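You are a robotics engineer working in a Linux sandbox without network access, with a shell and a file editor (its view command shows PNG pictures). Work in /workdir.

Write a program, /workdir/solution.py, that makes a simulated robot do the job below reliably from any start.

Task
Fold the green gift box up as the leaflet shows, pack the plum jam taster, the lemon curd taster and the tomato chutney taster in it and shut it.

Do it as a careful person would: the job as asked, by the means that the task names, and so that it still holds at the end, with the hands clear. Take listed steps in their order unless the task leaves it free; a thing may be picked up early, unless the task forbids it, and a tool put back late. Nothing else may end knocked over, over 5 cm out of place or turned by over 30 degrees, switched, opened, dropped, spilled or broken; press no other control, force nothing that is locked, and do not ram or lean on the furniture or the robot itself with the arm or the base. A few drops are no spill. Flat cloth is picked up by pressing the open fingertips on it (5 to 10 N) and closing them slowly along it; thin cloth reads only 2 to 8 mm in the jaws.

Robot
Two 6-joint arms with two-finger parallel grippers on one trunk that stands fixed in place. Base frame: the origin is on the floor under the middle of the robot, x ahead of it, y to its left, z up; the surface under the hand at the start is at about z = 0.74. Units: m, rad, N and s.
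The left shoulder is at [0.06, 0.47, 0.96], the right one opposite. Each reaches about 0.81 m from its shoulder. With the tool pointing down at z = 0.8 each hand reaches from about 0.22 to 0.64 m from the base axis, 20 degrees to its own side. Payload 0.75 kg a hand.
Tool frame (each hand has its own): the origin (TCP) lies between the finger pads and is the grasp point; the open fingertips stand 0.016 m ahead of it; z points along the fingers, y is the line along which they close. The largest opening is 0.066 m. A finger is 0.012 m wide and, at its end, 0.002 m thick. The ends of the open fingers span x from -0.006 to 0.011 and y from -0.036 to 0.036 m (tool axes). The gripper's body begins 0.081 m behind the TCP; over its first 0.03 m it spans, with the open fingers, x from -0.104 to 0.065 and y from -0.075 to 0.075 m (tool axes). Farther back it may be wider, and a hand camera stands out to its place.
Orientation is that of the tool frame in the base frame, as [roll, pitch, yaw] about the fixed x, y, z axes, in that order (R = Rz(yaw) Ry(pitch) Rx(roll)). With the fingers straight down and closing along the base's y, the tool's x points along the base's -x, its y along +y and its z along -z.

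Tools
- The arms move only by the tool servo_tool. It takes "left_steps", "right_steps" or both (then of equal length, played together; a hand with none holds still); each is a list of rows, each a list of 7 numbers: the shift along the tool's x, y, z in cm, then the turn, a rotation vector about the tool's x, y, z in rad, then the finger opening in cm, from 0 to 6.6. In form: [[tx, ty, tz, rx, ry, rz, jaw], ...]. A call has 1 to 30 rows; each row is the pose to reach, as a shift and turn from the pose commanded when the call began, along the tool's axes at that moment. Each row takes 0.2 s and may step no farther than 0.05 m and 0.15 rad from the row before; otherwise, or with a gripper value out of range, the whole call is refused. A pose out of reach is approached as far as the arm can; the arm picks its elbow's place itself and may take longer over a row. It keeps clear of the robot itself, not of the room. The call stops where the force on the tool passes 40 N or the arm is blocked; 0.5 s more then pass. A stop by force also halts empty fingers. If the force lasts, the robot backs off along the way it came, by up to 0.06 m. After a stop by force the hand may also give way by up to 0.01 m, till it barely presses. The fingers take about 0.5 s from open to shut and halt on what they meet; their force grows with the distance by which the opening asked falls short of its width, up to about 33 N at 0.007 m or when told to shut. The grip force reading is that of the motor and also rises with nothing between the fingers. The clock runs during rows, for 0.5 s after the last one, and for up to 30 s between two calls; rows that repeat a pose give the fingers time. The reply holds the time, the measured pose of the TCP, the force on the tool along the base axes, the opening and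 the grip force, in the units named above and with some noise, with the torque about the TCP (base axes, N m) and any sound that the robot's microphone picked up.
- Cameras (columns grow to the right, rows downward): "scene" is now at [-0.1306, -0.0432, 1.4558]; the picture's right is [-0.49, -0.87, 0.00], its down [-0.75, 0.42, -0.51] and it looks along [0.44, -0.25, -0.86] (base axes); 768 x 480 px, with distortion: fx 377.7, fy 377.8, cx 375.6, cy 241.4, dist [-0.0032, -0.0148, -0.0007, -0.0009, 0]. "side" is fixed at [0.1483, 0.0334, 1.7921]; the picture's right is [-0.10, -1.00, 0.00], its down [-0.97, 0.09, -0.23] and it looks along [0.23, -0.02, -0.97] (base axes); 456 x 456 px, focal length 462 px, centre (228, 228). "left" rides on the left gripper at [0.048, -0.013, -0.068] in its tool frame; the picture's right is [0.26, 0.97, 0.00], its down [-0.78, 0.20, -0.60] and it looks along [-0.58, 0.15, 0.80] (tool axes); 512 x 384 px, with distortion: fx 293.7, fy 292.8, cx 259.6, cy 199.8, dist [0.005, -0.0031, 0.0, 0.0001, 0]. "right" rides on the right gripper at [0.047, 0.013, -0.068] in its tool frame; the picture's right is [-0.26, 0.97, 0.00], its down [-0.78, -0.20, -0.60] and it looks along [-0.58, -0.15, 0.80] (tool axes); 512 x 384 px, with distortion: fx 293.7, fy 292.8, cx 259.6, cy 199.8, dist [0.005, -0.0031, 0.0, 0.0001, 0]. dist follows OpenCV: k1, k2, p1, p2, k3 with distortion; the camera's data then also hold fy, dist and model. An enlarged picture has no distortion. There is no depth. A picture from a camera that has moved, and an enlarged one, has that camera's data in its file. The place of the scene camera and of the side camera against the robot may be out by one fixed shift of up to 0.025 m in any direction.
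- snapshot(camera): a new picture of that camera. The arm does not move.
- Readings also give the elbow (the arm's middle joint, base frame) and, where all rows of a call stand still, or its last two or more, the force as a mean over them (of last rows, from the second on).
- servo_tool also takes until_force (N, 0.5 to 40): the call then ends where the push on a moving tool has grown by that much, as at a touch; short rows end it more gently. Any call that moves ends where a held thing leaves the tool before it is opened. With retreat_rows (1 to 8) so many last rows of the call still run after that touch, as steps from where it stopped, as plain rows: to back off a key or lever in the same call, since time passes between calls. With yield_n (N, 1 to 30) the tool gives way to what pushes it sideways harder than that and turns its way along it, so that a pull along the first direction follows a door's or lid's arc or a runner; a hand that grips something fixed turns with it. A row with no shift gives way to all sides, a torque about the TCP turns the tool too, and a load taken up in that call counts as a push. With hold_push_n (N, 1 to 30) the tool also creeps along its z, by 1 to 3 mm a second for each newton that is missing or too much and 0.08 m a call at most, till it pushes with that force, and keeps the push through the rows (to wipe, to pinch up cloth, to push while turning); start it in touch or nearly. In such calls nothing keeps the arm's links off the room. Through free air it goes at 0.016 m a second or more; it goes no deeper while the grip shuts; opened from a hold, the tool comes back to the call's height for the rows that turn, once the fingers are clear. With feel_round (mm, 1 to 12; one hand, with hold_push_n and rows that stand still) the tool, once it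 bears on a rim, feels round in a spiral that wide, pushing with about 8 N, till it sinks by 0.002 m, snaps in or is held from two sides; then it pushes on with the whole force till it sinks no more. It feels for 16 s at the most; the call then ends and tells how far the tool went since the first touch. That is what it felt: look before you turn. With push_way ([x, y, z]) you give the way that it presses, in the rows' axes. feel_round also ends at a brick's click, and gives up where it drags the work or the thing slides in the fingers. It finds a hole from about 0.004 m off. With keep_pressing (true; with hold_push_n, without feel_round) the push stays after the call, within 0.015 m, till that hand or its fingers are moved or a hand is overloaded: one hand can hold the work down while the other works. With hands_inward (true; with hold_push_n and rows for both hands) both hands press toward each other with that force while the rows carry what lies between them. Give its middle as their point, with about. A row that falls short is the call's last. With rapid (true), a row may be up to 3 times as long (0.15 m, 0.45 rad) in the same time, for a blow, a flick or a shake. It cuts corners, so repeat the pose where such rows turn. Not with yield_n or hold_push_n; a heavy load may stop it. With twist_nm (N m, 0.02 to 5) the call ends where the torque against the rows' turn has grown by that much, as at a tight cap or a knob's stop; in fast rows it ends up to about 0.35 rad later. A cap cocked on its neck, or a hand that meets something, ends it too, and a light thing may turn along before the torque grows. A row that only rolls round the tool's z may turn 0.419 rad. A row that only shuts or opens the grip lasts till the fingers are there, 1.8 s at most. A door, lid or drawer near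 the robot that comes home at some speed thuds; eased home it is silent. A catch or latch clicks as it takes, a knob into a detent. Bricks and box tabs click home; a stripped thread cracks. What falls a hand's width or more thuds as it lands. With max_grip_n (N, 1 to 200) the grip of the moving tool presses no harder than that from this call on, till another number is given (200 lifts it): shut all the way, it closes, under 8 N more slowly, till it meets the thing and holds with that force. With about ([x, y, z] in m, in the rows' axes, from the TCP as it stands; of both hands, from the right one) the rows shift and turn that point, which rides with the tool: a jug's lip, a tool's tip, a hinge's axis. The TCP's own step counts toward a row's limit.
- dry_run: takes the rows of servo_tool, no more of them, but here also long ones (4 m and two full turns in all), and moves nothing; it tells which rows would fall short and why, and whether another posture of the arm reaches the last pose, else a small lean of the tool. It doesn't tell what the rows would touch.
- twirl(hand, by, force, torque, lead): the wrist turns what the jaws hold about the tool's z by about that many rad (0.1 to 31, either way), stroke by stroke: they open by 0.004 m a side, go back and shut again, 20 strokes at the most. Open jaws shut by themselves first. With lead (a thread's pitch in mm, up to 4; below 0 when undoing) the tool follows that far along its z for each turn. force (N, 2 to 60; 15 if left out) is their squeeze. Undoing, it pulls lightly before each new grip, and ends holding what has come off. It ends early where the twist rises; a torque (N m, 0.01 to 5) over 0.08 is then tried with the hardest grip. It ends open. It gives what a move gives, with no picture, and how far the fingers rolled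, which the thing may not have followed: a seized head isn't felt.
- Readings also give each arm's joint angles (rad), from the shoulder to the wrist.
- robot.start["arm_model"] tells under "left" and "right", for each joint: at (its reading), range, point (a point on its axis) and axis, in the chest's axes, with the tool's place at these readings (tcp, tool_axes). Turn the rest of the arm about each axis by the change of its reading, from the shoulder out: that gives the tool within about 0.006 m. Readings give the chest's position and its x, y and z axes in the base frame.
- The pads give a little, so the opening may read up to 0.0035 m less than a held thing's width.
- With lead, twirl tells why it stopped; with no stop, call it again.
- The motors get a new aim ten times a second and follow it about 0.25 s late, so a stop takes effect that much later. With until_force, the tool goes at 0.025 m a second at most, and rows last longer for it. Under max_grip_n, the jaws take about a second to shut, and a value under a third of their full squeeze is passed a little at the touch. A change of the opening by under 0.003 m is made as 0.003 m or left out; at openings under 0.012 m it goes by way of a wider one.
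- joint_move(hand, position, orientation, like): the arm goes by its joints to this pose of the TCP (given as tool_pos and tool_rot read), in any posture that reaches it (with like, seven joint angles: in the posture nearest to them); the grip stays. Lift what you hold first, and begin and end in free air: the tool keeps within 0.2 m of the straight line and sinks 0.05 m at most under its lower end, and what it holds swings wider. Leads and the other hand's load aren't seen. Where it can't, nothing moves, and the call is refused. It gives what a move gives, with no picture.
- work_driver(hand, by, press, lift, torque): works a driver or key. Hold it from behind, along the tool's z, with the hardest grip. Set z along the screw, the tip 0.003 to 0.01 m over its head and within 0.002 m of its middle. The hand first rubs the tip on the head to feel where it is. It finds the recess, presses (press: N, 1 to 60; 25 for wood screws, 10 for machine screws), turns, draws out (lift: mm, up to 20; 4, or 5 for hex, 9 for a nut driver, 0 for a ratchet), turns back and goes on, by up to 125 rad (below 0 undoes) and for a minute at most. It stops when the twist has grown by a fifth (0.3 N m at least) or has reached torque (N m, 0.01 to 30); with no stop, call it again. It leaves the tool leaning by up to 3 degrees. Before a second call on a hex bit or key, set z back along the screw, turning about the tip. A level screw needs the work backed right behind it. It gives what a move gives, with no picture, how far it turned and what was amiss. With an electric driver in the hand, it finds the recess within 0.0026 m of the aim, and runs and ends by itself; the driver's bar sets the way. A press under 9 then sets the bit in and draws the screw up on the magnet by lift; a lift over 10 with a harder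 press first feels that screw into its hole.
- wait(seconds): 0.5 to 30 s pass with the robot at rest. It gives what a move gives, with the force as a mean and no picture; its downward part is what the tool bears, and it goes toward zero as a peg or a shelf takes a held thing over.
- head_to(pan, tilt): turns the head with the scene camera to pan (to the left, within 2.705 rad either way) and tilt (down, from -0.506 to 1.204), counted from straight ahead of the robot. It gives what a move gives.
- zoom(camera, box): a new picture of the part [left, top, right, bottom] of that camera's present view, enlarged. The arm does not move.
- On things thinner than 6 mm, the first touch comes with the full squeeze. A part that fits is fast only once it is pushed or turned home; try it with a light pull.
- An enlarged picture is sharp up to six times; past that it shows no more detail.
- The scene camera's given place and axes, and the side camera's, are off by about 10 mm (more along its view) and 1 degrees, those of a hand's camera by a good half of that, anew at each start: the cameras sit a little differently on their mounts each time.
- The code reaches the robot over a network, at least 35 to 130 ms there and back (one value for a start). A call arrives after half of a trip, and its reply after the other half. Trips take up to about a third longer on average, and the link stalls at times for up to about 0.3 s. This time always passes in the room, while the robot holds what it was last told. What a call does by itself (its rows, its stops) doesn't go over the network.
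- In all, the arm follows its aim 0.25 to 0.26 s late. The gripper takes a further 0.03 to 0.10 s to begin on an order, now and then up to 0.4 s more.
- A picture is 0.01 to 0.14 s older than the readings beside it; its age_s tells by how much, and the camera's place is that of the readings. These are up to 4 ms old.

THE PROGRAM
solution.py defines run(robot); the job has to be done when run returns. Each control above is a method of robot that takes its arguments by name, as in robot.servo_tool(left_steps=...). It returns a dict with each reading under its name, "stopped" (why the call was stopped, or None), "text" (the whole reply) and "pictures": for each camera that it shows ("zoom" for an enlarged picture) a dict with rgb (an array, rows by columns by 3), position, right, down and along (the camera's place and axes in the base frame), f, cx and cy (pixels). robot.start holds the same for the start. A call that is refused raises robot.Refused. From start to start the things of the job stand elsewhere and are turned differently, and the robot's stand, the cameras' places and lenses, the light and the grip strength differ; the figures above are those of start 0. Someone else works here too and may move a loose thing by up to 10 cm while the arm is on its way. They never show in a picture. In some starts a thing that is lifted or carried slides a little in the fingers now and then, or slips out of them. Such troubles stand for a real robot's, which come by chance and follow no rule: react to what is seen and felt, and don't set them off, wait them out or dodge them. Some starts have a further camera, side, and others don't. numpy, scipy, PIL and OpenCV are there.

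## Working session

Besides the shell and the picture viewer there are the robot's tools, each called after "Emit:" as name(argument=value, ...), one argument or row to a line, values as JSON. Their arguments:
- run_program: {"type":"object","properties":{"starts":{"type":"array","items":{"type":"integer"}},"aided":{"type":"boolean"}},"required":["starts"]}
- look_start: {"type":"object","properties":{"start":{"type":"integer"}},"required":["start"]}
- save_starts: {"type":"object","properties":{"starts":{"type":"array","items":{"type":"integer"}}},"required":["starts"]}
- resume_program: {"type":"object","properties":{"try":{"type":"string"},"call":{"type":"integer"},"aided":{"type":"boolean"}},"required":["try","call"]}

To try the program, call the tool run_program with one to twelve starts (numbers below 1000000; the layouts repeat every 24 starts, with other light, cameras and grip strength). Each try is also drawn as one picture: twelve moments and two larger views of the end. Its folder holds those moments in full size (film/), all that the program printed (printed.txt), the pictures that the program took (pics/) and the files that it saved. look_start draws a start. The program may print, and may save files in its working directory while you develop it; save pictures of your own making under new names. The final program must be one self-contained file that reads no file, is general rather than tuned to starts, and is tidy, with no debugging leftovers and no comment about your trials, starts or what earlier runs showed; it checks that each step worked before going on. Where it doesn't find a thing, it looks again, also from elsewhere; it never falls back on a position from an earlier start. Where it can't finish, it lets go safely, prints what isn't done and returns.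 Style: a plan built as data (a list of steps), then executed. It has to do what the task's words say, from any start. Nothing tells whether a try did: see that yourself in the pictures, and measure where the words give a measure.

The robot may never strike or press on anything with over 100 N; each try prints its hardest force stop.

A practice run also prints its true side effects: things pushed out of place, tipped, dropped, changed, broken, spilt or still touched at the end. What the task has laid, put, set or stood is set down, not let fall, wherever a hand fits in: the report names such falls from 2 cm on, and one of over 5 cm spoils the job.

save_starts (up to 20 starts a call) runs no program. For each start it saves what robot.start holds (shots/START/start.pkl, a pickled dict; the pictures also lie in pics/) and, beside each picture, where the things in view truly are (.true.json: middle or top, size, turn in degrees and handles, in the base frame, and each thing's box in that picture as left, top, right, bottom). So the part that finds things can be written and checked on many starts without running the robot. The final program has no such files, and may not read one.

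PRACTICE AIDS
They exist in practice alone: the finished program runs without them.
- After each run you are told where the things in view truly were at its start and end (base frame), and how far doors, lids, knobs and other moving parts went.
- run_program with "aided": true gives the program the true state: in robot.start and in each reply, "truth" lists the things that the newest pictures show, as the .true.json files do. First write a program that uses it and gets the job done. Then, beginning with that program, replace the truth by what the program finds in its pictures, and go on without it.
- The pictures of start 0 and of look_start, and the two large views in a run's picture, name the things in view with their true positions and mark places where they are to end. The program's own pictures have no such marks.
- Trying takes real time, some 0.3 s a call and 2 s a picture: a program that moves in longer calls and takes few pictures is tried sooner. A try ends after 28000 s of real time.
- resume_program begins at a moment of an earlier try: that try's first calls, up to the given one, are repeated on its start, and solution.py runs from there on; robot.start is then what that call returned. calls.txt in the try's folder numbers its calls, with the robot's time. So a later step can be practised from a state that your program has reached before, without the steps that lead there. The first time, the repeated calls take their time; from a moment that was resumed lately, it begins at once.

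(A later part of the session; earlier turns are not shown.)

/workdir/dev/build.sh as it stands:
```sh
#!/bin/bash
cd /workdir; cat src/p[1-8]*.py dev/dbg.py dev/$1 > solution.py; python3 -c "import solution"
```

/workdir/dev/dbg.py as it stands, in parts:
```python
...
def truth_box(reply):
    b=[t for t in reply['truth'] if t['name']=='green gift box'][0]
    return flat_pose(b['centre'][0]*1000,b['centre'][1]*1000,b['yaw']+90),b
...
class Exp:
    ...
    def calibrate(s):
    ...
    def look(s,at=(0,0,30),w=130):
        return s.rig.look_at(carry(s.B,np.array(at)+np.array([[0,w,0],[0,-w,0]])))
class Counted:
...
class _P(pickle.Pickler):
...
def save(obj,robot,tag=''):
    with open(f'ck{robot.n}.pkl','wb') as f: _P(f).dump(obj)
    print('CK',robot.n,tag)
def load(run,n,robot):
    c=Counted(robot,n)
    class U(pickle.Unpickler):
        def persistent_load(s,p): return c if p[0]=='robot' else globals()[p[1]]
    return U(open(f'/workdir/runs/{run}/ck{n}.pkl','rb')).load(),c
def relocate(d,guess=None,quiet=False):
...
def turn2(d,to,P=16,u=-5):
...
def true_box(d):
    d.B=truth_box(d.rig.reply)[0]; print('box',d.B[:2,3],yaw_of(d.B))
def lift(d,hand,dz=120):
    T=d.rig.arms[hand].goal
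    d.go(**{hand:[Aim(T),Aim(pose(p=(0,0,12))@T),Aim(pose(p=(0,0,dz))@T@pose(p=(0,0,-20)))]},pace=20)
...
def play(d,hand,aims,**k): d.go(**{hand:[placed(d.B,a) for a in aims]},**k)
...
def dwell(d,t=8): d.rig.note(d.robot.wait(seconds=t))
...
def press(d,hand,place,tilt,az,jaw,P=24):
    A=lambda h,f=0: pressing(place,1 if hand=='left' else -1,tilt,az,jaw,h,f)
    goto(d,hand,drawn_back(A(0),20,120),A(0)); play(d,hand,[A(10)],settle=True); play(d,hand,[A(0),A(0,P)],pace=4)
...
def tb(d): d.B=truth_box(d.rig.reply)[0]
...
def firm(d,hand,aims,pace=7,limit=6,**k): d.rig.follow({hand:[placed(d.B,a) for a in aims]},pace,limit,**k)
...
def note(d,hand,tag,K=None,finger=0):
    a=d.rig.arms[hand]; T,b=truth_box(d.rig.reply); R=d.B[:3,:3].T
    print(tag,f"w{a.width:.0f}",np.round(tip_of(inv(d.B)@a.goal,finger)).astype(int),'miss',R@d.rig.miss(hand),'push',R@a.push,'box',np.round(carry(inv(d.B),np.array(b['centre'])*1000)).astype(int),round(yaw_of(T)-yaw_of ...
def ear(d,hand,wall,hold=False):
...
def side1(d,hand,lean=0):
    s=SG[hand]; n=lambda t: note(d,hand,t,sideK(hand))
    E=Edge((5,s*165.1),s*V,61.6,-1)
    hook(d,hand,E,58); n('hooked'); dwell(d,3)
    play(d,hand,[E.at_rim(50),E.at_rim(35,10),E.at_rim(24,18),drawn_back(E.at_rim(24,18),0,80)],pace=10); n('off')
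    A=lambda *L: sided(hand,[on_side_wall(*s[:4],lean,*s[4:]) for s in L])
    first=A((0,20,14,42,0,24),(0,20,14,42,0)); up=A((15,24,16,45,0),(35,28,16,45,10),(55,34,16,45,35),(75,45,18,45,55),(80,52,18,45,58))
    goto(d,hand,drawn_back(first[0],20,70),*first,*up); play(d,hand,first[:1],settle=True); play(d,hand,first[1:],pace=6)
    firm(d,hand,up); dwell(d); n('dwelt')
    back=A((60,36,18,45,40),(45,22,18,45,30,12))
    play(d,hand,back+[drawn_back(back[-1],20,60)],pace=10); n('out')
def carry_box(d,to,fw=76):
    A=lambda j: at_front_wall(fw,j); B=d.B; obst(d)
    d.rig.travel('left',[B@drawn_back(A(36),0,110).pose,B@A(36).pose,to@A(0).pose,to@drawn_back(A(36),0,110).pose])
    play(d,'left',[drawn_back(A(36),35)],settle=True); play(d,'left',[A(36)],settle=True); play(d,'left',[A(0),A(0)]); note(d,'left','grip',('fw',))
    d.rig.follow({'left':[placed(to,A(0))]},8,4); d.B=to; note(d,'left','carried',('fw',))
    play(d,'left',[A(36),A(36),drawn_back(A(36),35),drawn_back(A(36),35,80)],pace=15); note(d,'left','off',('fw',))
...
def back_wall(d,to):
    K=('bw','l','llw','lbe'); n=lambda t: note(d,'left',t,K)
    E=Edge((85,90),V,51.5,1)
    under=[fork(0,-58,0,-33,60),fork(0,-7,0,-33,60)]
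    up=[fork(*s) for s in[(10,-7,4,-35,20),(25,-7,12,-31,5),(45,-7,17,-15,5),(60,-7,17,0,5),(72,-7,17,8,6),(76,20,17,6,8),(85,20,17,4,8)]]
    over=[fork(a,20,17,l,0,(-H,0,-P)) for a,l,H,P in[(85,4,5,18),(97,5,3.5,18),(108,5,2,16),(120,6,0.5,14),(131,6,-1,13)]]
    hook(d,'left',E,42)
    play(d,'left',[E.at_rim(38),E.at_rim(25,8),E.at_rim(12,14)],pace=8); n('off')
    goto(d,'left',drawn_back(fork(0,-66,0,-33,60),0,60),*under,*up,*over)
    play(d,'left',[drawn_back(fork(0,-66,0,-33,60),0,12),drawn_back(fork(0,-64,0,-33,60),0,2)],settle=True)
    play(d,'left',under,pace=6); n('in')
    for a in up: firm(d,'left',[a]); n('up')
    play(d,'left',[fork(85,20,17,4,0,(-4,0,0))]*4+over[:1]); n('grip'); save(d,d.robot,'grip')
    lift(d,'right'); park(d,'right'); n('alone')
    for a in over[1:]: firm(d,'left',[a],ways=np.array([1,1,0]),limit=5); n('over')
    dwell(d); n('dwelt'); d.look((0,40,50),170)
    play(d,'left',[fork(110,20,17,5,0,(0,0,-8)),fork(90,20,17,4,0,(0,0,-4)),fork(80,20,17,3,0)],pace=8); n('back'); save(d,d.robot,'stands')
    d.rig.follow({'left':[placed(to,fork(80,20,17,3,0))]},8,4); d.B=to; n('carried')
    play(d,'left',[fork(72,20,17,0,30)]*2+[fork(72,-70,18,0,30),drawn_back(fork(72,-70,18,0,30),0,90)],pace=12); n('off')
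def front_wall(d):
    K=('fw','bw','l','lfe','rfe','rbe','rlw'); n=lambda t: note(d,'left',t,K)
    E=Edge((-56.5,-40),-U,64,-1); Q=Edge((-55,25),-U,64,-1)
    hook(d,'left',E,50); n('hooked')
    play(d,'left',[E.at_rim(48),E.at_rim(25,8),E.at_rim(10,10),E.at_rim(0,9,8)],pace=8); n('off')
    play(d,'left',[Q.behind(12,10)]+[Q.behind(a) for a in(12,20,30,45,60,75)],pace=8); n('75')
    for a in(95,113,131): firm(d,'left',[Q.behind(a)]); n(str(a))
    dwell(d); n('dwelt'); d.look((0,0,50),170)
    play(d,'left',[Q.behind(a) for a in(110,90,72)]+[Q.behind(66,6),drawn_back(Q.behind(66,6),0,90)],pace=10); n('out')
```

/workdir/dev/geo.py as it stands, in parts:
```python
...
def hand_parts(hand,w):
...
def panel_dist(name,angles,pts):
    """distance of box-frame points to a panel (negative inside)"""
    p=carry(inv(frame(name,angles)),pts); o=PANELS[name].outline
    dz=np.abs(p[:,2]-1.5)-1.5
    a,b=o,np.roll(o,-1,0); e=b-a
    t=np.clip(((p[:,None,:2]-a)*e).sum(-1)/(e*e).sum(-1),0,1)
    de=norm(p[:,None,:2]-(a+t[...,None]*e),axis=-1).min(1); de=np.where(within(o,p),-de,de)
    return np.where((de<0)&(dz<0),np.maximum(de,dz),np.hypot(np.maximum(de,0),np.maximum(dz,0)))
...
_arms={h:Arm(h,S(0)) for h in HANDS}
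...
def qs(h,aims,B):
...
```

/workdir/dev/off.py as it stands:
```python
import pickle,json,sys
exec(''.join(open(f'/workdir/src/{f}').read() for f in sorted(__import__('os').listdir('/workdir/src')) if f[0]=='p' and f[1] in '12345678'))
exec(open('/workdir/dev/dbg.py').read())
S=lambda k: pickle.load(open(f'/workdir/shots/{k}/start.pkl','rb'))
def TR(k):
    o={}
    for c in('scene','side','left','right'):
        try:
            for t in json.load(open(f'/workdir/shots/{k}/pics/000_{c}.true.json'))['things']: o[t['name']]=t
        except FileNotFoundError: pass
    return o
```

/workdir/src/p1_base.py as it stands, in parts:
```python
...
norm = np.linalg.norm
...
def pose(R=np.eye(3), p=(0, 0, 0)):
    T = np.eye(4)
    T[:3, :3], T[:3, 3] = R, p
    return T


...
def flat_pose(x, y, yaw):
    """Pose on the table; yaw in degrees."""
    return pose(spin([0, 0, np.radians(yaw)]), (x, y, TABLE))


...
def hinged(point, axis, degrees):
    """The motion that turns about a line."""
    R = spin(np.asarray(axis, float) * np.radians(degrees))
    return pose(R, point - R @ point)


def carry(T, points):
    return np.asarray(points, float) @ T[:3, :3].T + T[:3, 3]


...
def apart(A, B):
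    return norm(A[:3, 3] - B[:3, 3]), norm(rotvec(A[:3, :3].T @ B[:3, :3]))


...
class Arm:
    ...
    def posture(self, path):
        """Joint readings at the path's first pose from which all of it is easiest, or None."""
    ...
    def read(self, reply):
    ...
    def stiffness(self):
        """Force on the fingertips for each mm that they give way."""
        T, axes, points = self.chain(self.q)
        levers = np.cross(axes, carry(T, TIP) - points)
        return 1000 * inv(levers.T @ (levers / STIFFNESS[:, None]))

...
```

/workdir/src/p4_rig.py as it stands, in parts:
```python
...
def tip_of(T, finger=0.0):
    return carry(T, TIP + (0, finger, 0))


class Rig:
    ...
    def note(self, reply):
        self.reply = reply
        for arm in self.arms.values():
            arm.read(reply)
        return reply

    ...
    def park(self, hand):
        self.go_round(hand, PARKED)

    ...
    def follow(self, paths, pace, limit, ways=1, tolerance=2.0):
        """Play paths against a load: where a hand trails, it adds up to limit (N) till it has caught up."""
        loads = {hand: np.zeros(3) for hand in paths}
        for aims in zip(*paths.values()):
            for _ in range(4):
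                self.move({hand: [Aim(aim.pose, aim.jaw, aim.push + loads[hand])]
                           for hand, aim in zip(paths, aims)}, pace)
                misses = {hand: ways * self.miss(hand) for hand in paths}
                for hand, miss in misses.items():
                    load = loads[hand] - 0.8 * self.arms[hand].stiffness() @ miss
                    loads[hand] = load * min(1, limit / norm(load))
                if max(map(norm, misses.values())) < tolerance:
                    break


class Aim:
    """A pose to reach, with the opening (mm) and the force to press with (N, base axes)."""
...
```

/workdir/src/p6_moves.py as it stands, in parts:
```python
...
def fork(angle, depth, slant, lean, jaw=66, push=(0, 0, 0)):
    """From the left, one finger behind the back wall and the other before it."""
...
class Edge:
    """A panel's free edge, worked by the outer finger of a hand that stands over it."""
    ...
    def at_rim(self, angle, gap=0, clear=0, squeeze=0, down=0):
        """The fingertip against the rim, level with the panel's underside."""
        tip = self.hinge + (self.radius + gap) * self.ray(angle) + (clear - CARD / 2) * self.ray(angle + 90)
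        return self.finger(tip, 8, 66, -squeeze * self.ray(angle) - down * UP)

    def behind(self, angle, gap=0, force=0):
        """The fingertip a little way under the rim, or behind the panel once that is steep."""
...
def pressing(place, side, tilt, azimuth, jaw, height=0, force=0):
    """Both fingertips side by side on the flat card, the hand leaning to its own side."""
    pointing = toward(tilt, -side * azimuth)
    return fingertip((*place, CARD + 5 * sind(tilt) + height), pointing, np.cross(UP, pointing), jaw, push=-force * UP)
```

```bash
cd /workdir && python3 - <<'E'
p='src/p4_rig.py'; s=open(p).read()
s=s.replace("load = loads[hand] - 0.8 * self.arms[hand].stiffness() @ miss","load = loads[hand] - 0.8 * ways * (self.arms[hand].stiffness() @ miss)")
open(p,'w').write(s)
p='dev/dbg.py'; s=open(p).read()
s=s.replace("""    return U(open(f'/workdir/runs/{run}/ck{n}.pkl','rb')).load(),c""","""    d=U(open(f'/workdir/runs/{run}/ck{n}.pkl','rb')).load()
    if robot is not None:
        old=d.rig.reply; d.rig.note(robot.start)
        if 'truth' in robot.start and 'truth' in old:
            a,b=truth_box(old)[0],truth_box(robot.start)[0]
            if apart(a,b)[0]>2.5: print('REPLAY DIFFERS',b[:2,3]-a[:2,3])
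    return d,c""")
s=s.replace("[(85,4,5,18),(97,5,3.5,18),(108,5,2,16),(120,6,0.5,14),(131,6,-1,13)]","[(85,4,4,12),(97,5,3.5,12),(108,5,2,11),(120,6,0.5,10),(131,6,-1,9)]")
s=s.replace("""'push',R@a.push,'box'""","""'push',np.round(R@a.push).astype(int),'F',round(norm(a.force)),'box'""")
s=s.replace("""    play(d,'left',[fork(85,20,17,4,0,(-4,0,0))]*4+over[:1]); n('grip'); save(d,d.robot,'grip')
""","""    back_over(d,to)
def back_over(d,to):
    K=('bw','l','llw','lbe'); n=lambda t: note(d,'left',t,K)
    over=[fork(a,20,17,l,0,(-H,0,-P)) for a,l,H,P in[(85,4,4,12),(97,5,3.5,12),(108,5,2,11),(120,6,0.5,10),(131,6,-1,9)]]
    play(d,'left',[fork(85,20,17,4,0,(-4,0,0))]*4+over[:1]); n('grip')
""")
open(p,'w').write(s)
E
cat > dev/e35.py <<'E'
def run(robot):
    d,robot=load('046_start0',99,robot)
    back_over(d,flat_pose(372,222,0)); save(d,robot,'B'); true_box(d)
    park(d,'left'); press(d,'right',(26,-80),48,85,16); note(d,'right','pin'); save(d,robot,'pin')
    front_wall(d); save(d,robot,'front'); true_box(d)
E
dev/build.sh e35.py
```

```text
(no output)
```

Emit:
resume_program(
  try="046_start0",
  call=99,
  aided=true,
)

```text
start 0: the program ran to its end; ended at 245 s after 46 calls; force stops 0; side effects: gift is still touched; picture: runs/050_start0/film.png
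truly, at the start (base frame, m): green gift box middle [0.322, 0.047, 0.741], turned -105.0 degrees; plum jam taster middle [0.404, -0.336, 0.764], turned 13.0 degrees; green gift box inside top [0.326, 0.046, 0.743], turned -105.0 degrees; lemon curd taster middle [0.39, -0.274, 0.764], turned 13.0 degrees; tomato chutney taster middle [0.376, -0.213, 0.764], turned 13.0 degrees; green gift box back wall middle [0.408, 0.024, 0.741], turned to -0.0 degrees (shut 90.0, open 0.0); green gift box right back ear middle [0.377, -0.087, 0.741], turned to 0.0 degrees (shut 90.0, open 0.0); green gift box right outer wall middle [0.29, -0.075, 0.741], turned to -0.0 degrees (shut 90.0, open 0.0); taster tray middle [0.39, -0.274, 0.746], turned 13.0 degrees; green gift box right wall top middle [0.281, -0.11, 0.741], turned to 0.0 degrees (shut 90.0, open 0.0); green gift box front wall middle [0.236, 0.069, 0.741], turned to 0.0 degrees (shut 90.0, open 0.0); green gift box lid middle [0.493, 0.002, 0.741], turned to -0.0 degrees (shut 90.0, open 0.0); green gift box right front ear middle [0.208, -0.042, 0.741], turned to -0.0 degrees (shut 90.0, open 0.0); green gift box right lid wing middle [0.466, -0.1, 0.741], turned to 0.0 degrees (shut 90.0, open 0.0); green gift box right inner wall middle [0.272, -0.144, 0.741], turned to 0.0 degrees (shut 90.0, open 0.0); green gift box left back ear middle [0.436, 0.136, 0.741], turned to 0.0 degrees (shut 90.0, open 0.0)
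truly, at the end (base frame, m): green gift box middle [0.378, 0.204, 0.741], turned -97.0 degrees; plum jam taster middle [0.404, -0.336, 0.764], turned 13.0 degrees; green gift box inside top [0.382, 0.203, 0.743], turned -97.0 degrees; lemon curd taster middle [0.39, -0.274, 0.764], turned 13.0 degrees; tomato chutney taster middle [0.376, -0.213, 0.764], turned 13.0 degrees; green gift box right back ear middle [0.431, 0.082, 0.771], turned to 0.1 degrees (shut 90.0, open 0.0); green gift box right outer wall middle [0.363, 0.079, 0.742], turned to 0.1 degrees (shut 90.0, open 0.0); green gift box right wall top middle [0.359, 0.043, 0.742], turned to 0.2 degrees (shut 90.0, open 0.0); green gift box right front ear middle [0.299, 0.097, 0.771], turned to 1.0 degrees (shut 90.0, open 0.0); green gift box back wall middle [0.445, 0.196, 0.772], turned to 70.8 degrees (shut 90.0, open 0.0); green gift box right inner wall middle [0.355, 0.008, 0.742], turned to -0.0 degrees (shut 90.0, open 0.0); green gift box right lid wing middle [0.461, 0.087, 0.855], turned to 0.0 degrees (shut 90.0, open 0.0); green gift box front wall middle [0.311, 0.211, 0.772], turned to 71.1 degrees (shut 90.0, open 0.0); green gift box lid middle [0.473, 0.193, 0.855], turned to 0.0 degrees (shut 90.0, open 0.0); green gift box left front ear middle [0.326, 0.326, 0.771], turned to 1.2 degrees (shut 90.0, open 0.0); green gift box left lid wing middle [0.486, 0.298, 0.855], turned to 0.0 degrees (shut 90.0, open 0.0)
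truly, parts that move: green gift box back wall turns from 90 (shut) to 0 (open) degrees: -0 at the start, -0 to 129.1 on the way, 70.8 at the end; green gift box right back ear turns from 90 (shut) to 0 (open) degrees: 0 at the start, 0 to 0.1 on the way, 0.1 at the end; green gift box right outer wall turns from 90 (shut) to 0 (open) degrees: -0 at the start, -0 to 1.8 on the way, 0.1 at the end; green gift box right wall top turns from 90 (shut) to 0 (open) degrees: 0 at the start, 0 to 0.3 on the way, 0.2 at the end; green gift box front wall turns from 90 (shut) to 0 (open) degrees: 0 at the start, 0 to 121.7 on the way, 71.1 at the end; green gift box lid turns from 90 (shut) to 0 (open) degrees: -0 at the start, -0.8 to -0 on the way, 0 at the end; green gift box right front ear turns from 90 (shut) to 0 (open) degrees: -0 at the start, -0 to 1.4 on the way, 1 at the end; green gift box right lid wing turns from 90 (shut) to 0 (open) degrees: 0 at the start, 0 to 0 on the way, 0 at the end
REPLAY DIFFERS [-18. -14.]
grip w2 [60 70 47] miss [-9.4  1.2 -7. ] push [ -4   0 -12] F 23 box [-17 -18   2] -2 0 bw=79.5 l=-0.0 lbe=-3.2 llw=0.0
alone w2 [60 70 47] miss [-9.5  1.4 -6.9] push [ -4   0 -12] F 24 box [-17 -19   2] -2 0 bw=79.6 l=-0.0 lbe=-3.7 llw=0.0
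over w2 [51 70 47] miss [-5.5  0.7 -6.4] push [  1  -3 -12] F 24 box [-17 -18   2] -3 0 bw=90.7 l=0.0 lbe=-2.5 llw=0.0
over w2 [42 70 45] miss [-2.  -0.3 -5.9] push [  2  -3 -11] F 18 box [-15 -19   2] -5 0 bw=104.6 l=0.0 lbe=-0.4 llw=0.0
over w2 [34 70 41] miss [-0.6  0.4 -5.4] push [  0   0 -10] F 17 box [-14 -19   2] -5 0 bw=118.0 l=0.0 lbe=-1.3 llw=0.0
over w2 [27 70 36] miss [ 0.4  0.8 -4.3] push [ 1  0 -9] F 23 box [-14 -19   2] -5 0 bw=129.1 l=0.0 lbe=-1.3 llw=0.0
dwelt w2 [27 70 36] miss [ 1.4  0.8 -4.3] push [ 1  0 -9] F 21 box [-13 -18   2] -4 0 bw=128.9 l=0.0 lbe=-1.3 llw=0.0
back w2 [64 70 46] miss [-1.8 -0.2 -7.4] push [0 0 0] F 6 box [ -8 -20   6] -3 3 bw=77.2 l=0.0 lbe=2.7 llw=0.0
CK 114 stands
carried w2 [64 70 46] miss [-0.3  2.5 -5.1] push [-1  0  4] F 3 box [ -5 -18   8] -2 3 bw=76.7 l=0.0 lbe=1.2 llw=0.0
off w30 [ 58 160 139] miss [ 4.2  4.8 -9.9] push [0 0 0] F 4 box [ -4 -18   1] -2 0 bw=71.8 l=-0.0 lbe=3.5 llw=0.0
CK 119 B
box [368. 204.] -2.0
pin w16 [ 26 -80   7] miss [1.9 0.5 0.5] push [  0   0 -24] F 24 box [0 0 1] 0 0 bw=71.7 fw=0.6 lbe=3.5 rfe=1.0
CK 127 pin
hooked w66 [-66 -40  54] miss [-3.2  4.4 -7.3] push [ 3  0 -4] F 7 box [5 0 2] -2 0 bw=71.0 fw=40.3 l=-0.0 lfe=1.3 rbe=0.1 rfe=1.0 rlw=0.0
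off w66 [-97 -40  13] miss [ 0.5  0.4 -0.1] push [0 0 0] F 1 box [5 0 1] -2 0 bw=71.0 fw=15.3 l=-0.0 lfe=1.3 rbe=0.1 rfe=1.0 rlw=0.0
75 w66 [-40  25  64] miss [-8.   1.6 -5.2] push [0 0 0] F 7 box [9 0 1] -4 0 bw=70.8 fw=57.4 l=0.0 lfe=1.3 rbe=0.1 rfe=1.0 rlw=0.0
95 w58 [-24  25  66] miss [-0.3 -1.  -1. ] push [1 1 3] F 6 box [9 0 2] -4 0 bw=70.8 fw=84.1 l=0.0 lfe=1.3 rbe=0.1 rfe=1.0 rlw=0.0
113 w52 [-10  25  62] miss [-1.3 -0.4 -1.8] push [-1  1  6] F 5 box [10  0  2] -5 0 bw=70.8 fw=101.7 l=0.0 lfe=1.3 rbe=0.1 rfe=1.0 rlw=0.0
131 w48 [ 2 25 52] miss [-0.5 -1.8  0.5] push [0 0 0] F 6 box [10  0  1] -5 0 bw=70.8 fw=120.6 l=0.0 lfe=1.3 rbe=0.1 rfe=1.0 rlw=0.0
dwelt w48 [ 2 25 52] miss [ 0.5 -1.5 -0.3] push [0 0 0] F 5 box [10  0  1] -5 0 bw=70.8 fw=121.7 l=0.0 lfe=1.2 rbe=0.1 rfe=1.0 rlw=0.0
out w65 [-54  25 150] miss [-1.  -1.8 -2.7] push [0 0 0] F 2 box [10  0  1] -5 0 bw=70.8 fw=71.1 l=0.0 lfe=1.2 rbe=0.1 rfe=1.0 rlw=0.0
CK 145 front
box [378. 204.] -7.0
```

```bash
cd /workdir && cat > dev/t19.py <<'E'
exec(open('/workdir/dev/geo.py').read())
B=flat_pose(370,222,0)
def leaned(a,deg,about): return Aim(hinged(about,U,-deg)@a.pose,a.jaw,a.push)
for v2,lean in((-25,0),(-40,0),(-40,15),(-55,15)):
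  Q=Edge((-55,v2),-U,64,-1)
  L=[(leaned(Q.behind(a),lean,tip_of(Q.behind(a).pose)),a) for a in(20,60,90,110,135)]
  print(v2,lean,qs('left',[m for m,a in L],B),L[-1][0].pose[:3,2])
  cl=cKDTree(np.vstack([carry(B@m.pose,np.vstack(list(hand_parts('left',m.jaw).values()))[::3]) for m,a in L]))
  for u,v,tilt,az in((26,-80,48,85),(28,-70,48,84),(28,-62,52,85),(24,-70,52,88)):
     jaw=16
     A=pressing((u,v),-1,tilt,az,jaw); P=carry(A.pose,np.vstack([p for k,p in hand_parts('right',jaw).items() if k[0]!='t'])[::3])
     P0=P[P[:,2]<200]
     db=min(panel_dist(n,{'back':76},P0).min() for n in('back','lid','right wing','right back ear'))
     df=min(panel_dist(n,{'front':a},P0[P0[:,2]<90]).min() for n in('front','right front ear') for a in(80,90,100,115,133))
     dh=cl.query(carry(B,P))[0].min()
     q=_arms['right'].posture([B@A.pose])
     print('   ',u,v,tilt,az,np.array([db,df,dh]),None if q is None else np.round(q,2).tolist())
E
python3 dev/t19.py
```

```text
-25 0 q1<0.38 -0.5..-0.4 0.5..0.6 -0.4..-0.1 [ 0.3  0.  -0.9]
    26 -80 48 85 [6.5 3.6 8. ] [0.95, 1.11, 0.97, 0.94, 0.48, -1.26]
    28 -70 48 84 [5.6 2.4 9.2] [0.97, 1.15, 0.9, 0.87, 0.49, -1.16]
    28 -62 52 85 [3.7 1.8 9.4] [0.96, 1.17, 0.89, 1.05, 0.47, -1.34]
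    24 -70 52 88 [4.4 1.5 8.2] [0.95, 1.15, 0.93, 1.1, 0.51, -1.44]
-40 0 q1<0.41 -0.5..-0.4 0.5..0.6 -0.4..-0.1 [ 0.3  0.  -0.9]
    26 -80 48 85 [6.5 3.6 7.7] [0.95, 1.11, 0.97, 0.94, 0.48, -1.26]
    28 -70 48 84 [5.6 2.4 0.9] [0.97, 1.15, 0.9, 0.87, 0.49, -1.16]
    28 -62 52 85 [3.7 1.8 1.7] [0.96, 1.17, 0.89, 1.05, 0.47, -1.34]
    24 -70 52 88 [4.4 1.5 8.4] [0.95, 1.15, 0.93, 1.1, 0.51, -1.44]
-40 15 q1<0.34 -0.4..-0.1 0.2..0.3 -0.6..-0.2 [ 0.3 -0.2 -0.9]
    26 -80 48 85 [6.5 3.6 9.8] [0.95, 1.11, 0.97, 0.94, 0.48, -1.26]
    28 -70 48 84 [ 5.6  2.4 11. ] [0.97, 1.15, 0.9, 0.87, 0.49, -1.16]
    28 -62 52 85 [ 3.7  1.8 10.8] [0.96, 1.17, 0.89, 1.05, 0.47, -1.34]
    24 -70 52 88 [4.4 1.5 8.9] [0.95, 1.15, 0.93, 1.1, 0.51, -1.44]
-55 15 q1<0.36 -0.4..-0.1 0.2..0.3 -0.6..-0.2 [ 0.3 -0.2 -0.9]
    26 -80 48 85 [6.5 3.6 9.5] [0.95, 1.11, 0.97, 0.94, 0.48, -1.26]
    28 -70 48 84 [5.6 2.4 9.2] [0.97, 1.15, 0.9, 0.87, 0.49, -1.16]
    28 -62 52 85 [ 3.7  1.8 10.6] [0.96, 1.17, 0.89, 1.05, 0.47, -1.34]
    24 -70 52 88 [4.4 1.5 8.8] [0.95, 1.15, 0.93, 1.1, 0.51, -1.44]
```

```bash
cd /workdir && for r in 021 045 041 043; do echo "-- $r"; sed -n '/^def run(robot)/,$p' runs/${r}_start0/solution.py; done; cut -c1-150 runs/021_start0/printed.txt; cut -c1-170 runs/041_start0/printed.txt
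```

```text
-- 021
def run(robot):
    d,robot=load('019_start0',37,robot)
    turn2(d,flat_pose(345,215,0)); away(d); relocate(d,find_blank(d.rig.look_around())); save(d,robot,'turned')
    pin(d,(0,-70)); save(d,robot,'pinned')
    L=arc(d,(56.5,104),(1,0),roll=-1)
    hook(d,'left',L,61.5,F=10,gap=3.5,sh=lambda t: d.show(t,'l',-33))
    d.look((120,60,20),160)
    d.go(left=[L(61.5,55),L(68,45),L(68,45,dz=60)],pace=10); d.show('off','l')
-- 045
def run(robot):
    d,robot=load('021_start0',47,robot)
    tb(d); lift(d,'left'); d.rig.park('left')
    press(d,'right',(12,-45),36,52,60); save(d,robot,'pinned')
    back_wall(d,flat_pose(372,222,0)); save(d,robot,'B'); true_box(d)
-- 041
def run(robot):
    d,robot=load('039_start0',145,robot)
    tb(d); turn2(d,flat_pose(345,225,-13)); true_box(d)
    press(d,'left',(-5,30),25,90,40); save(d,robot,'pinned')
    ear(d,'right','back'); save(d,robot,'rbe')
    ear(d,'right','front'); save(d,robot,'rfe'); d.look((0,0,50),200)
-- 043
def run(robot):
    d,robot=load('041_start0',241,robot)
    tb(d); side1(d,'right'); d.rig.park('right'); lift(d,'left'); tb(d)
    carry_box(d,flat_pose(335,120,0)); true_box(d); save(d,robot,'carried')
    press(d,'right',(-5,-10),18,90,40)
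    ear(d,'left','front'); tb(d); save(d,robot,'lfe'); ear(d,'left','back',hold=True); save(d,robot,'72'); hold_back(d); save(d,robot,'held'); d.look((0,0,60),200)
    tb(d); side2(d,'right'); save(d,robot,'rii')
box [341.6 214. ] -1.8 truth [342. 214.] -2 n 377
CK 47 turned
pin r goal[  0 -70   4] at[  0.3 -70.3   6.3] F[-1  1 18] | box [ 0 -1  1] 0 0 
CK 52 pinned
land l goal[121 104   0] at[120.1 105.1   0.5] F[-3  3  8] | box [ 0 -1  1] 0 0 
seat l goal[118 104   0] at[115.  106.    0.9] F[12  2  7] | box [-3 -1  1] 2 0 
up l goal[115 104  21] at[ 97.  109.3  12. ] F[ 8  4 -4] | box [-12   1   2] 7 0 bw=8.6
up l goal[105 104  40] at[82.  98.4 28.3] F[ 4 -1 -2] | box [-12   1   1] 7 0 llw=0.8
up l goal[ 89 104  54] at[ 73.7 101.9  43. ] F[ 3 -1 -1] | box [-12   1   1] 7 0 llw=0.8
off l goal[ 73 104 113] at[ 73.3 106.1 113.5] F[ 0 -1 -2] | box [-12   1   1] 7 0 llw=0.8
box [351. 220.] -10.0
CK 174 pinned
bent w66 [ 41 -80  80] miss [-1.9  1.  -0.8] push [-0.8 -5.2  2.8] box [0 0 1] 0 0 bw=41.6 rbe=104.3 rlw=-0.8
again w40 [  84 -148   41] miss [ 0.3  0.3 -0.3] push [0. 0. 0.] box [1 1 1] 0 0 bw=41.6 rbe=58.8 rlw=-0.8
over w12 [ 79 -71  44] miss [-0.8  0.   0.8] push [0.7 3.3 0.6] box [1 1 1] 1 0 bw=61.0 l=-0.7 rbe=158.3 rlw=-1.5
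dwelt w12 [ 79 -71  44] miss [-1.7  0.2  1.1] push [0.7 3.3 0.6] box [1 1 1] 1 0 bw=62.0 l=-0.7 rbe=158.3 rlw=-1.5
out w55 [  75 -161  162] miss [-0.9  0.   2.1] push [0. 0. 0.] box [1 1 1] 1 0 bw=46.4 l=-0.9 rbe=94.6 rlw=1.3
CK 210 rbe
bent w66 [ -4 -80  57] miss [-0.6  0.3 -0.1] push [-1.7 -4.5  3.6] box [1 1 1] 1 0 fw=69.7 rfe=114.0
again w40 [ -61 -148   43] miss [-0.1  1.9  2.2] push [0. 0. 0.] box [1 1 1] 1 0 fw=68.8 rfe=62.9
over w14 [-55 -71  44] miss [-1.2  0.7 -0.1] push [-0.7 -1.9  1.3] box [1 1 1] 1 0 fw=80.5 rfe=154.8
dwelt w12 [-55 -71  44] miss [-1.2  2.3  0.4] push [-0.7 -1.9  1.3] box [1 1 1] 1 0 fw=82.2 rfe=160.4
out w55 [ -49 -157  164] miss [0.  1.  2.2] push [0. 0. 0.] box [1 1 1] 1 0 fw=76.0 l=-0.9 rfe=95.3
CK 241 rfe
```

```bash
cd /workdir && python3 - <<'E'
p='dev/dbg.py'; s=open(p).read()
s=s.replace("E=Edge((-56.5,-40),-U,64,-1); Q=Edge((-55,25),-U,64,-1)","Q=E=Edge((-56.5,-30),-U,64,-1)")
s=s.replace("""n('hooked')
    play(d,'left',[E.at_rim(48),E.at_rim(25,8),E.at_rim(10,10),E.at_rim(0,9,8)],pace=8); n('off')""","""n('hooked')
    play(d,'left',[E.at_rim(48),E.at_rim(25,8),E.at_rim(10,10),E.at_rim(0,9,8)],pace=8)""")
s=s.replace("""pace=8); n('75')
    for a in(95,113,131): firm(d,'left',[Q.behind(a)]); n(str(a))
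    dwell(d); n('dwelt'); d.look((0,0,50),170)""","""pace=8)
    firm(d,'left',[Q.behind(a) for a in(95,115,135)])
    dwell(d); n('dwelt')""")
s=s.replace("""    for a in up: firm(d,'left',[a]); n('up')
""","""    firm(d,'left',up); n('up')
""")
s=s.replace("""    for a in over[1:]: firm(d,'left',[a],ways=np.array([1,1,0]),limit=5); n('over')
    dwell(d); n('dwelt'); d.look((0,40,50),170)""","""    firm(d,'left',over[1:],ways=np.array([1,1,0]),limit=5)
    dwell(d); n('dwelt')""").replace("n('back'); save(d,d.robot,'stands')","n('back')")
s+='''def drag_to(d,A):
    for _ in range(3):
        dist,turn=apart(d.B,A)
        if dist<6 and turn<0.05: break
        turn2(d,A); park(d,'left','right'); relocate(d,A)
def fresh(robot):
    robot=Counted(robot); d=Exp(robot); d.calibrate(); return d,robot
'''
open(p,'w').write(s)
E
cat > dev/e37.py <<'E'
def run(robot):
    d,robot=fresh(robot); drag_to(d,flat_pose(340,222,0)); save(d,robot,'A')
    press(d,'right',(12,-45),36,52,60); back_wall(d,flat_pose(375,224,0)); park(d,'left'); true_box(d); save(d,robot,'B')
    press(d,'right',(28,-70),48,84,16); front_wall(d); tb(d)
    ear(d,'left','front'); ear(d,'left','back'); lift(d,'right'); park(d,'right'); tb(d); save(d,robot,'left ears')
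    carry_box(d,flat_pose(345,225,-13)); tb(d); save(d,robot,'C')
    press(d,'left',(-5,30),25,90,40); ear(d,'right','front'); ear(d,'right','back'); tb(d)
    side1(d,'right'); park(d,'right'); lift(d,'left'); tb(d); save(d,robot,'side1')
    carry_box(d,flat_pose(335,120,0)); park(d,'left'); true_box(d); save(d,robot,'D'); d.look((0,0,60),230)
E
dev/build.sh e37.py
```

```text
(no output)
```

Emit:
run_program(
  starts=[0],
  aided=true,
)

```text
start 0: the program crashed; ended at 105 s after 70 calls; force stops 0; side effects: none; picture: runs/051_start0/film.png
truly, at the start (base frame, m): green gift box middle [0.322, 0.047, 0.741], turned -105.0 degrees; plum jam taster middle [0.404, -0.336, 0.764], turned 13.0 degrees; green gift box inside top [0.326, 0.046, 0.743], turned -105.0 degrees; lemon curd taster middle [0.39, -0.274, 0.764], turned 13.0 degrees; tomato chutney taster middle [0.376, -0.213, 0.764], turned 13.0 degrees; green gift box back wall middle [0.408, 0.024, 0.741], turned to -0.0 degrees (shut 90.0, open 0.0); green gift box right back ear middle [0.377, -0.087, 0.741], turned to 0.0 degrees (shut 90.0, open 0.0); green gift box right outer wall middle [0.29, -0.075, 0.741], turned to -0.0 degrees (shut 90.0, open 0.0); taster tray middle [0.39, -0.274, 0.746], turned 13.0 degrees; green gift box right wall top middle [0.281, -0.11, 0.741], turned to 0.0 degrees (shut 90.0, open 0.0); green gift box front wall middle [0.236, 0.069, 0.741], turned to 0.0 degrees (shut 90.0, open 0.0); green gift box lid middle [0.493, 0.002, 0.741], turned to -0.0 degrees (shut 90.0, open 0.0); green gift box right front ear middle [0.208, -0.042, 0.741], turned to -0.0 degrees (shut 90.0, open 0.0); green gift box right lid wing middle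 [0.466, -0.1, 0.741], turned to 0.0 degrees (shut 90.0, open 0.0); green gift box right inner wall middle [0.272, -0.144, 0.741], turned to 0.0 degrees (shut 90.0, open 0.0); green gift box left back ear middle [0.436, 0.136, 0.741], turned to 0.0 degrees (shut 90.0, open 0.0)
truly, at the end (base frame, m): green gift box middle [0.342, 0.223, 0.742], turned -90.0 degrees; plum jam taster middle [0.404, -0.336, 0.764], turned 13.0 degrees; green gift box inside top [0.346, 0.223, 0.743], turned -90.0 degrees; lemon curd taster middle [0.39, -0.274, 0.764], turned 13.0 degrees; tomato chutney taster middle [0.376, -0.213, 0.764], turned 13.0 degrees; green gift box left inner wall middle [0.342, 0.42, 0.742], turned to -0.0 degrees (shut 90.0, open 0.0); green gift box left wall top middle [0.342, 0.385, 0.742], turned to 0.2 degrees (shut 90.0, open 0.0); green gift box left outer wall middle [0.342, 0.349, 0.742], turned to 0.0 degrees (shut 90.0, open 0.0); green gift box left front ear middle [0.254, 0.338, 0.742], turned to 0.0 degrees (shut 90.0, open 0.0); green gift box left back ear middle [0.43, 0.338, 0.742], turned to 0.0 degrees (shut 90.0, open 0.0); taster tray middle [0.39, -0.274, 0.746], turned 13.0 degrees; green gift box left lid wing middle [0.519, 0.329, 0.742], turned to 0.0 degrees (shut 90.0, open 0.0); green gift box front wall middle [0.254, 0.223, 0.742], turned to 0.0 degrees (shut 90.0, open 0.0); green gift box back wall middle [0.432, 0.223, 0.742], turned to -0.0 degrees (shut 90.0, open 0.0)
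truly, parts that move: green gift box back wall turns from 90 (shut) to 0 (open) degrees: -0 at the start, -0 to -0 on the way, -0 at the end; green gift box right back ear turns from 90 (shut) to 0 (open) degrees: 0 at the start, 0 to 0 on the way, 0 at the end; green gift box right outer wall turns from 90 (shut) to 0 (open) degrees: -0 at the start, -0 to -0 on the way, -0 at the end; green gift box right wall top turns from 90 (shut) to 0 (open) degrees: 0 at the start, 0 to 0.3 on the way, 0.3 at the end; green gift box front wall turns from 90 (shut) to 0 (open) degrees: 0 at the start, 0 to 0 on the way, 0 at the end; green gift box lid turns from 90 (shut) to 0 (open) degrees: -0 at the start, -0 to -0 on the way, 0 at the end; green gift box right front ear turns from 90 (shut) to 0 (open) degrees: -0 at the start, -0 to -0 on the way, 0 at the end; green gift box right lid wing turns from 90 (shut) to 0 (open) degrees: 0 at the start, 0 to 0 on the way, 0 at the end
cal 0.3090829066758657 [209, 191, 177, 183, 140, 220, 212, 199, 192, 128] [-0.6  1.1  0.3] 0.04930272327969831
box [344.5 209.5] -2.3 truth [344. 210.] -2 n 373
box [342.7 222.6] -0.1 truth [342. 223.] 0 n 374
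CK 70 A
Traceback (most recent call last):
  File "solution.py", line 1082, in run
    press(d,'right',(12,-45),36,52,60); back_wall(d,flat_pose(375,224,0)); park(d,'left'); true_box(d); save(d,robot,'B')
    ~~~~~^^^^^^^^^^^^^^^^^^^^^^^^^^^^^
  File "solution.py", line 983, in press
    goto(d,hand,drawn_back(A(0),20,120),A(0)); play(d,hand,[A(10)],settle=True); play(d,hand,[A(0),A(0,P)],pace=4)
    ~~~~^^^^^^^^^^^^^^^^^^^^^^^^^^^^^^^^^^^^^
  File "solution.py", line 973, in goto
    def goto(d,hand,*aims): obst(d); d.rig.travel(hand,[d.B@a.pose for a in aims])
                                     ~~~~~~~~~~~~^^^^^^^^^^^^^^^^^^^^^^^^^^^^^^^^^
  File "solution.py", line 633, in travel
    raise Failed(f"the {hand} hand can't reach {np.round(tip_of(path[-1]))}")
<run_path>.Failed: the right hand can't reach [355. 178. 746.]
```

```bash
cd /workdir && cat > dev/t20.py <<'E'
exec(open('/workdir/dev/geo.py').read())
B=flat_pose(343,226,0)
F=[(0,-7,0,-33,60),(25,-7,12,-31,5),(60,-7,17,0,5),(85,20,17,4,8)]
cl=cKDTree(np.vstack([carry(B@fork(*s).pose,np.vstack(list(hand_parts('left',s[4]).values()))[::3]) for s in F]))
for u,v,tilt,az,jaw in((12,-45,36,52,60),(12,-45,42,52,60),(12,-52,42,52,60),(12,-52,46,55,60),(8,-52,44,55,60)):
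     A=pressing((u,v),-1,tilt,az,jaw); P=carry(A.pose,np.vstack([p for k,p in hand_parts('right',jaw).items()])[::3])
     db=min(panel_dist(n,{'back':88},P).min() for n in('back','lid','right wing','right back ear'))
     q=_arms['right'].posture([B@A.pose])
     print(u,v,tilt,az,round(db),round(cl.query(carry(B,P))[0].min()),None if q is None else np.round(q,2).tolist())
E
python3 dev/t20.py
```

```text
12 -45 36 52 10 118 None
12 -45 42 52 13 118 [1.2, 1.17, 0.78, -0.41, 0.51, 0.58]
12 -52 42 52 13 124 [1.2, 1.14, 0.85, -0.43, 0.48, 0.61]
12 -52 46 55 13 126 [1.19, 1.11, 0.96, -0.53, 0.33, 0.67]
8 -52 44 55 16 128 [1.2, 1.11, 0.93, -0.45, 0.38, 0.59]
```

```bash
cd /workdir && sed -i "s/d,robot=fresh(robot); drag_to(d,flat_pose(340,222,0)); save(d,robot,'A')/d,robot=load('051_start0',70,robot)/; s/(12,-45),36,52,60/(12,-50),42,52,60/" dev/e37.py && dev/build.sh e37.py
```

```text
(no output)
```

Emit:
resume_program(
  try="051_start0",
  call=70,
  aided=true,
)

```text
start 0: the program crashed; ended at 147 s after 29 calls; force stops 0; side effects: gift is still touched; gift left back ear is still touched; picture: runs/052_start0/film.png
truly, at the start (base frame, m): green gift box middle [0.322, 0.047, 0.741], turned -105.0 degrees; plum jam taster middle [0.404, -0.336, 0.764], turned 13.0 degrees; green gift box inside top [0.326, 0.046, 0.743], turned -105.0 degrees; lemon curd taster middle [0.39, -0.274, 0.764], turned 13.0 degrees; tomato chutney taster middle [0.376, -0.213, 0.764], turned 13.0 degrees; green gift box back wall middle [0.408, 0.024, 0.741], turned to -0.0 degrees (shut 90.0, open 0.0); green gift box right back ear middle [0.377, -0.087, 0.741], turned to 0.0 degrees (shut 90.0, open 0.0); green gift box right outer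 wall middle [0.29, -0.075, 0.741], turned to -0.0 degrees (shut 90.0, open 0.0); taster tray middle [0.39, -0.274, 0.746], turned 13.0 degrees; green gift box right wall top middle [0.281, -0.11, 0.741], turned to 0.0 degrees (shut 90.0, open 0.0); green gift box front wall middle [0.236, 0.069, 0.741], turned to 0.0 degrees (shut 90.0, open 0.0); green gift box lid middle [0.493, 0.002, 0.741], turned to -0.0 degrees (shut 90.0, open 0.0); green gift box right front ear middle [0.208, -0.042, 0.741], turned to -0.0 degrees (shut 90.0, open 0.0); green gift box right lid wing middle [0.466, -0.1, 0.741], turned to 0.0 degrees (shut 90.0, open 0.0); green gift box right inner wall middle [0.272, -0.144, 0.741], turned to 0.0 degrees (shut 90.0, open 0.0); green gift box left back ear middle [0.436, 0.136, 0.741], turned to 0.0 degrees (shut 90.0, open 0.0)
truly, at the end (base frame, m): green gift box middle [0.343, 0.222, 0.741], turned -91.0 degrees; plum jam taster middle [0.404, -0.336, 0.764], turned 13.0 degrees; green gift box inside top [0.347, 0.222, 0.743], turned -91.0 degrees; lemon curd taster middle [0.39, -0.274, 0.764], turned 13.0 degrees; tomato chutney taster middle [0.376, -0.213, 0.764], turned 13.0 degrees; green gift box left back ear middle [0.427, 0.332, 0.763], turned to 34.1 degrees (shut 90.0, open 0.0); green gift box right outer wall middle [0.342, 0.096, 0.742], turned to 0.1 degrees (shut 90.0, open 0.0); green gift box left lid wing middle [0.517, 0.326, 0.77], turned to 0.0 degrees (shut 90.0, open 0.0); green gift box right back ear middle [0.429, 0.106, 0.749], turned to 0.0 degrees (shut 90.0, open 0.0); green gift box back wall middle [0.431, 0.221, 0.749], turned to 14.0 degrees (shut 90.0, open 0.0); green gift box left outer wall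 middle [0.344, 0.348, 0.742], turned to 0.0 degrees (shut 90.0, open 0.0); green gift box right wall top middle [0.341, 0.06, 0.742], turned to 0.3 degrees (shut 90.0, open 0.0); green gift box right front ear middle [0.254, 0.107, 0.742], turned to 0.1 degrees (shut 90.0, open 0.0); green gift box left wall top middle [0.344, 0.383, 0.742], turned to 0.2 degrees (shut 90.0, open 0.0); green gift box front wall middle [0.254, 0.222, 0.742], turned to 0.0 degrees (shut 90.0, open 0.0); green gift box left inner wall middle [0.345, 0.419, 0.742], turned to -0.0 degrees (shut 90.0, open 0.0)
truly, parts that move: green gift box back wall turns from 90 (shut) to 0 (open) degrees: -0 at the start, -0 to 14 on the way, 14 at the end; green gift box right back ear turns from 90 (shut) to 0 (open) degrees: 0 at the start, 0 to 0 on the way, 0 at the end; green gift box right outer wall turns from 90 (shut) to 0 (open) degrees: -0 at the start, -0 to 0.1 on the way, 0.1 at the end; green gift box right wall top turns from 90 (shut) to 0 (open) degrees: 0 at the start, 0 to 0.3 on the way, 0.3 at the end; green gift box front wall turns from 90 (shut) to 0 (open) degrees: 0 at the start, 0 to 0 on the way, 0 at the end; green gift box lid turns from 90 (shut) to 0 (open) degrees: -0 at the start, -0.3 to -0 on the way, -0.3 at the end; green gift box right front ear turns from 90 (shut) to 0 (open) degrees: -0 at the start, -0 to 0.1 on the way, 0.1 at the end; green gift box right lid wing turns from 90 (shut) to 0 (open) degrees: 0 at the start, 0 to 0 on the way, 0 at the end
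off w66 [ 85 122  18] miss [-0.9 -0.4  0.2] push [0 0 0] F 1 box [-1 -1  1] 0 0 bw=-0.0 lbe=14.2 llw=0.0
in w60 [102  81  28] miss [1.5 3.3 1.5] push [0 0 0] F 4 box [-1 -1  1] 0 0 bw=0.0 l=-0.0 lbe=27.0 llw=0.0
Traceback (most recent call last):
  File "solution.py", line 1082, in run
    press(d,'right',(12,-50),42,52,60); back_wall(d,flat_pose(375,224,0)); park(d,'left'); true_box(d); save(d,robot,'B')
                                        ~~~~~~~~~^^^^^^^^^^^^^^^^^^^^^^^^
  File "solution.py", line 1052, in back_wall
    firm(d,'left',up); n('up')
    ~~~~^^^^^^^^^^^^^
  File "solution.py", line 991, in firm
    def firm(d,hand,aims,pace=7,limit=6,**k): d.rig.follow({hand:[placed(d.B,a) for a in aims]},pace,limit,**k)
                                              ~~~~~~~~~~~~^^^^^^^^^^^^^^^^^^^^^^^^^^^^^^^^^^^^^^^^^^^^^^^^^^^^^
  File "solution.py", line 707, in follow
    self.move({hand: [Aim(aim.pose, aim.jaw, aim.push + loads[hand])]
    ~~~~~~~~~^^^^^^^^^^^^^^^^^^^^^^^^^^^^^^^^^^^^^^^^^^^^^^^^^^^^^^^^
  File "solution.py", line 682, in move
    raise Failed(f"a move was stopped: {self.reply['stopped']}")
<run_path>.Failed: a move was stopped: stopped in row 5 (left hand): the held thing left the tool; the commanded pose is now the measured one
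```

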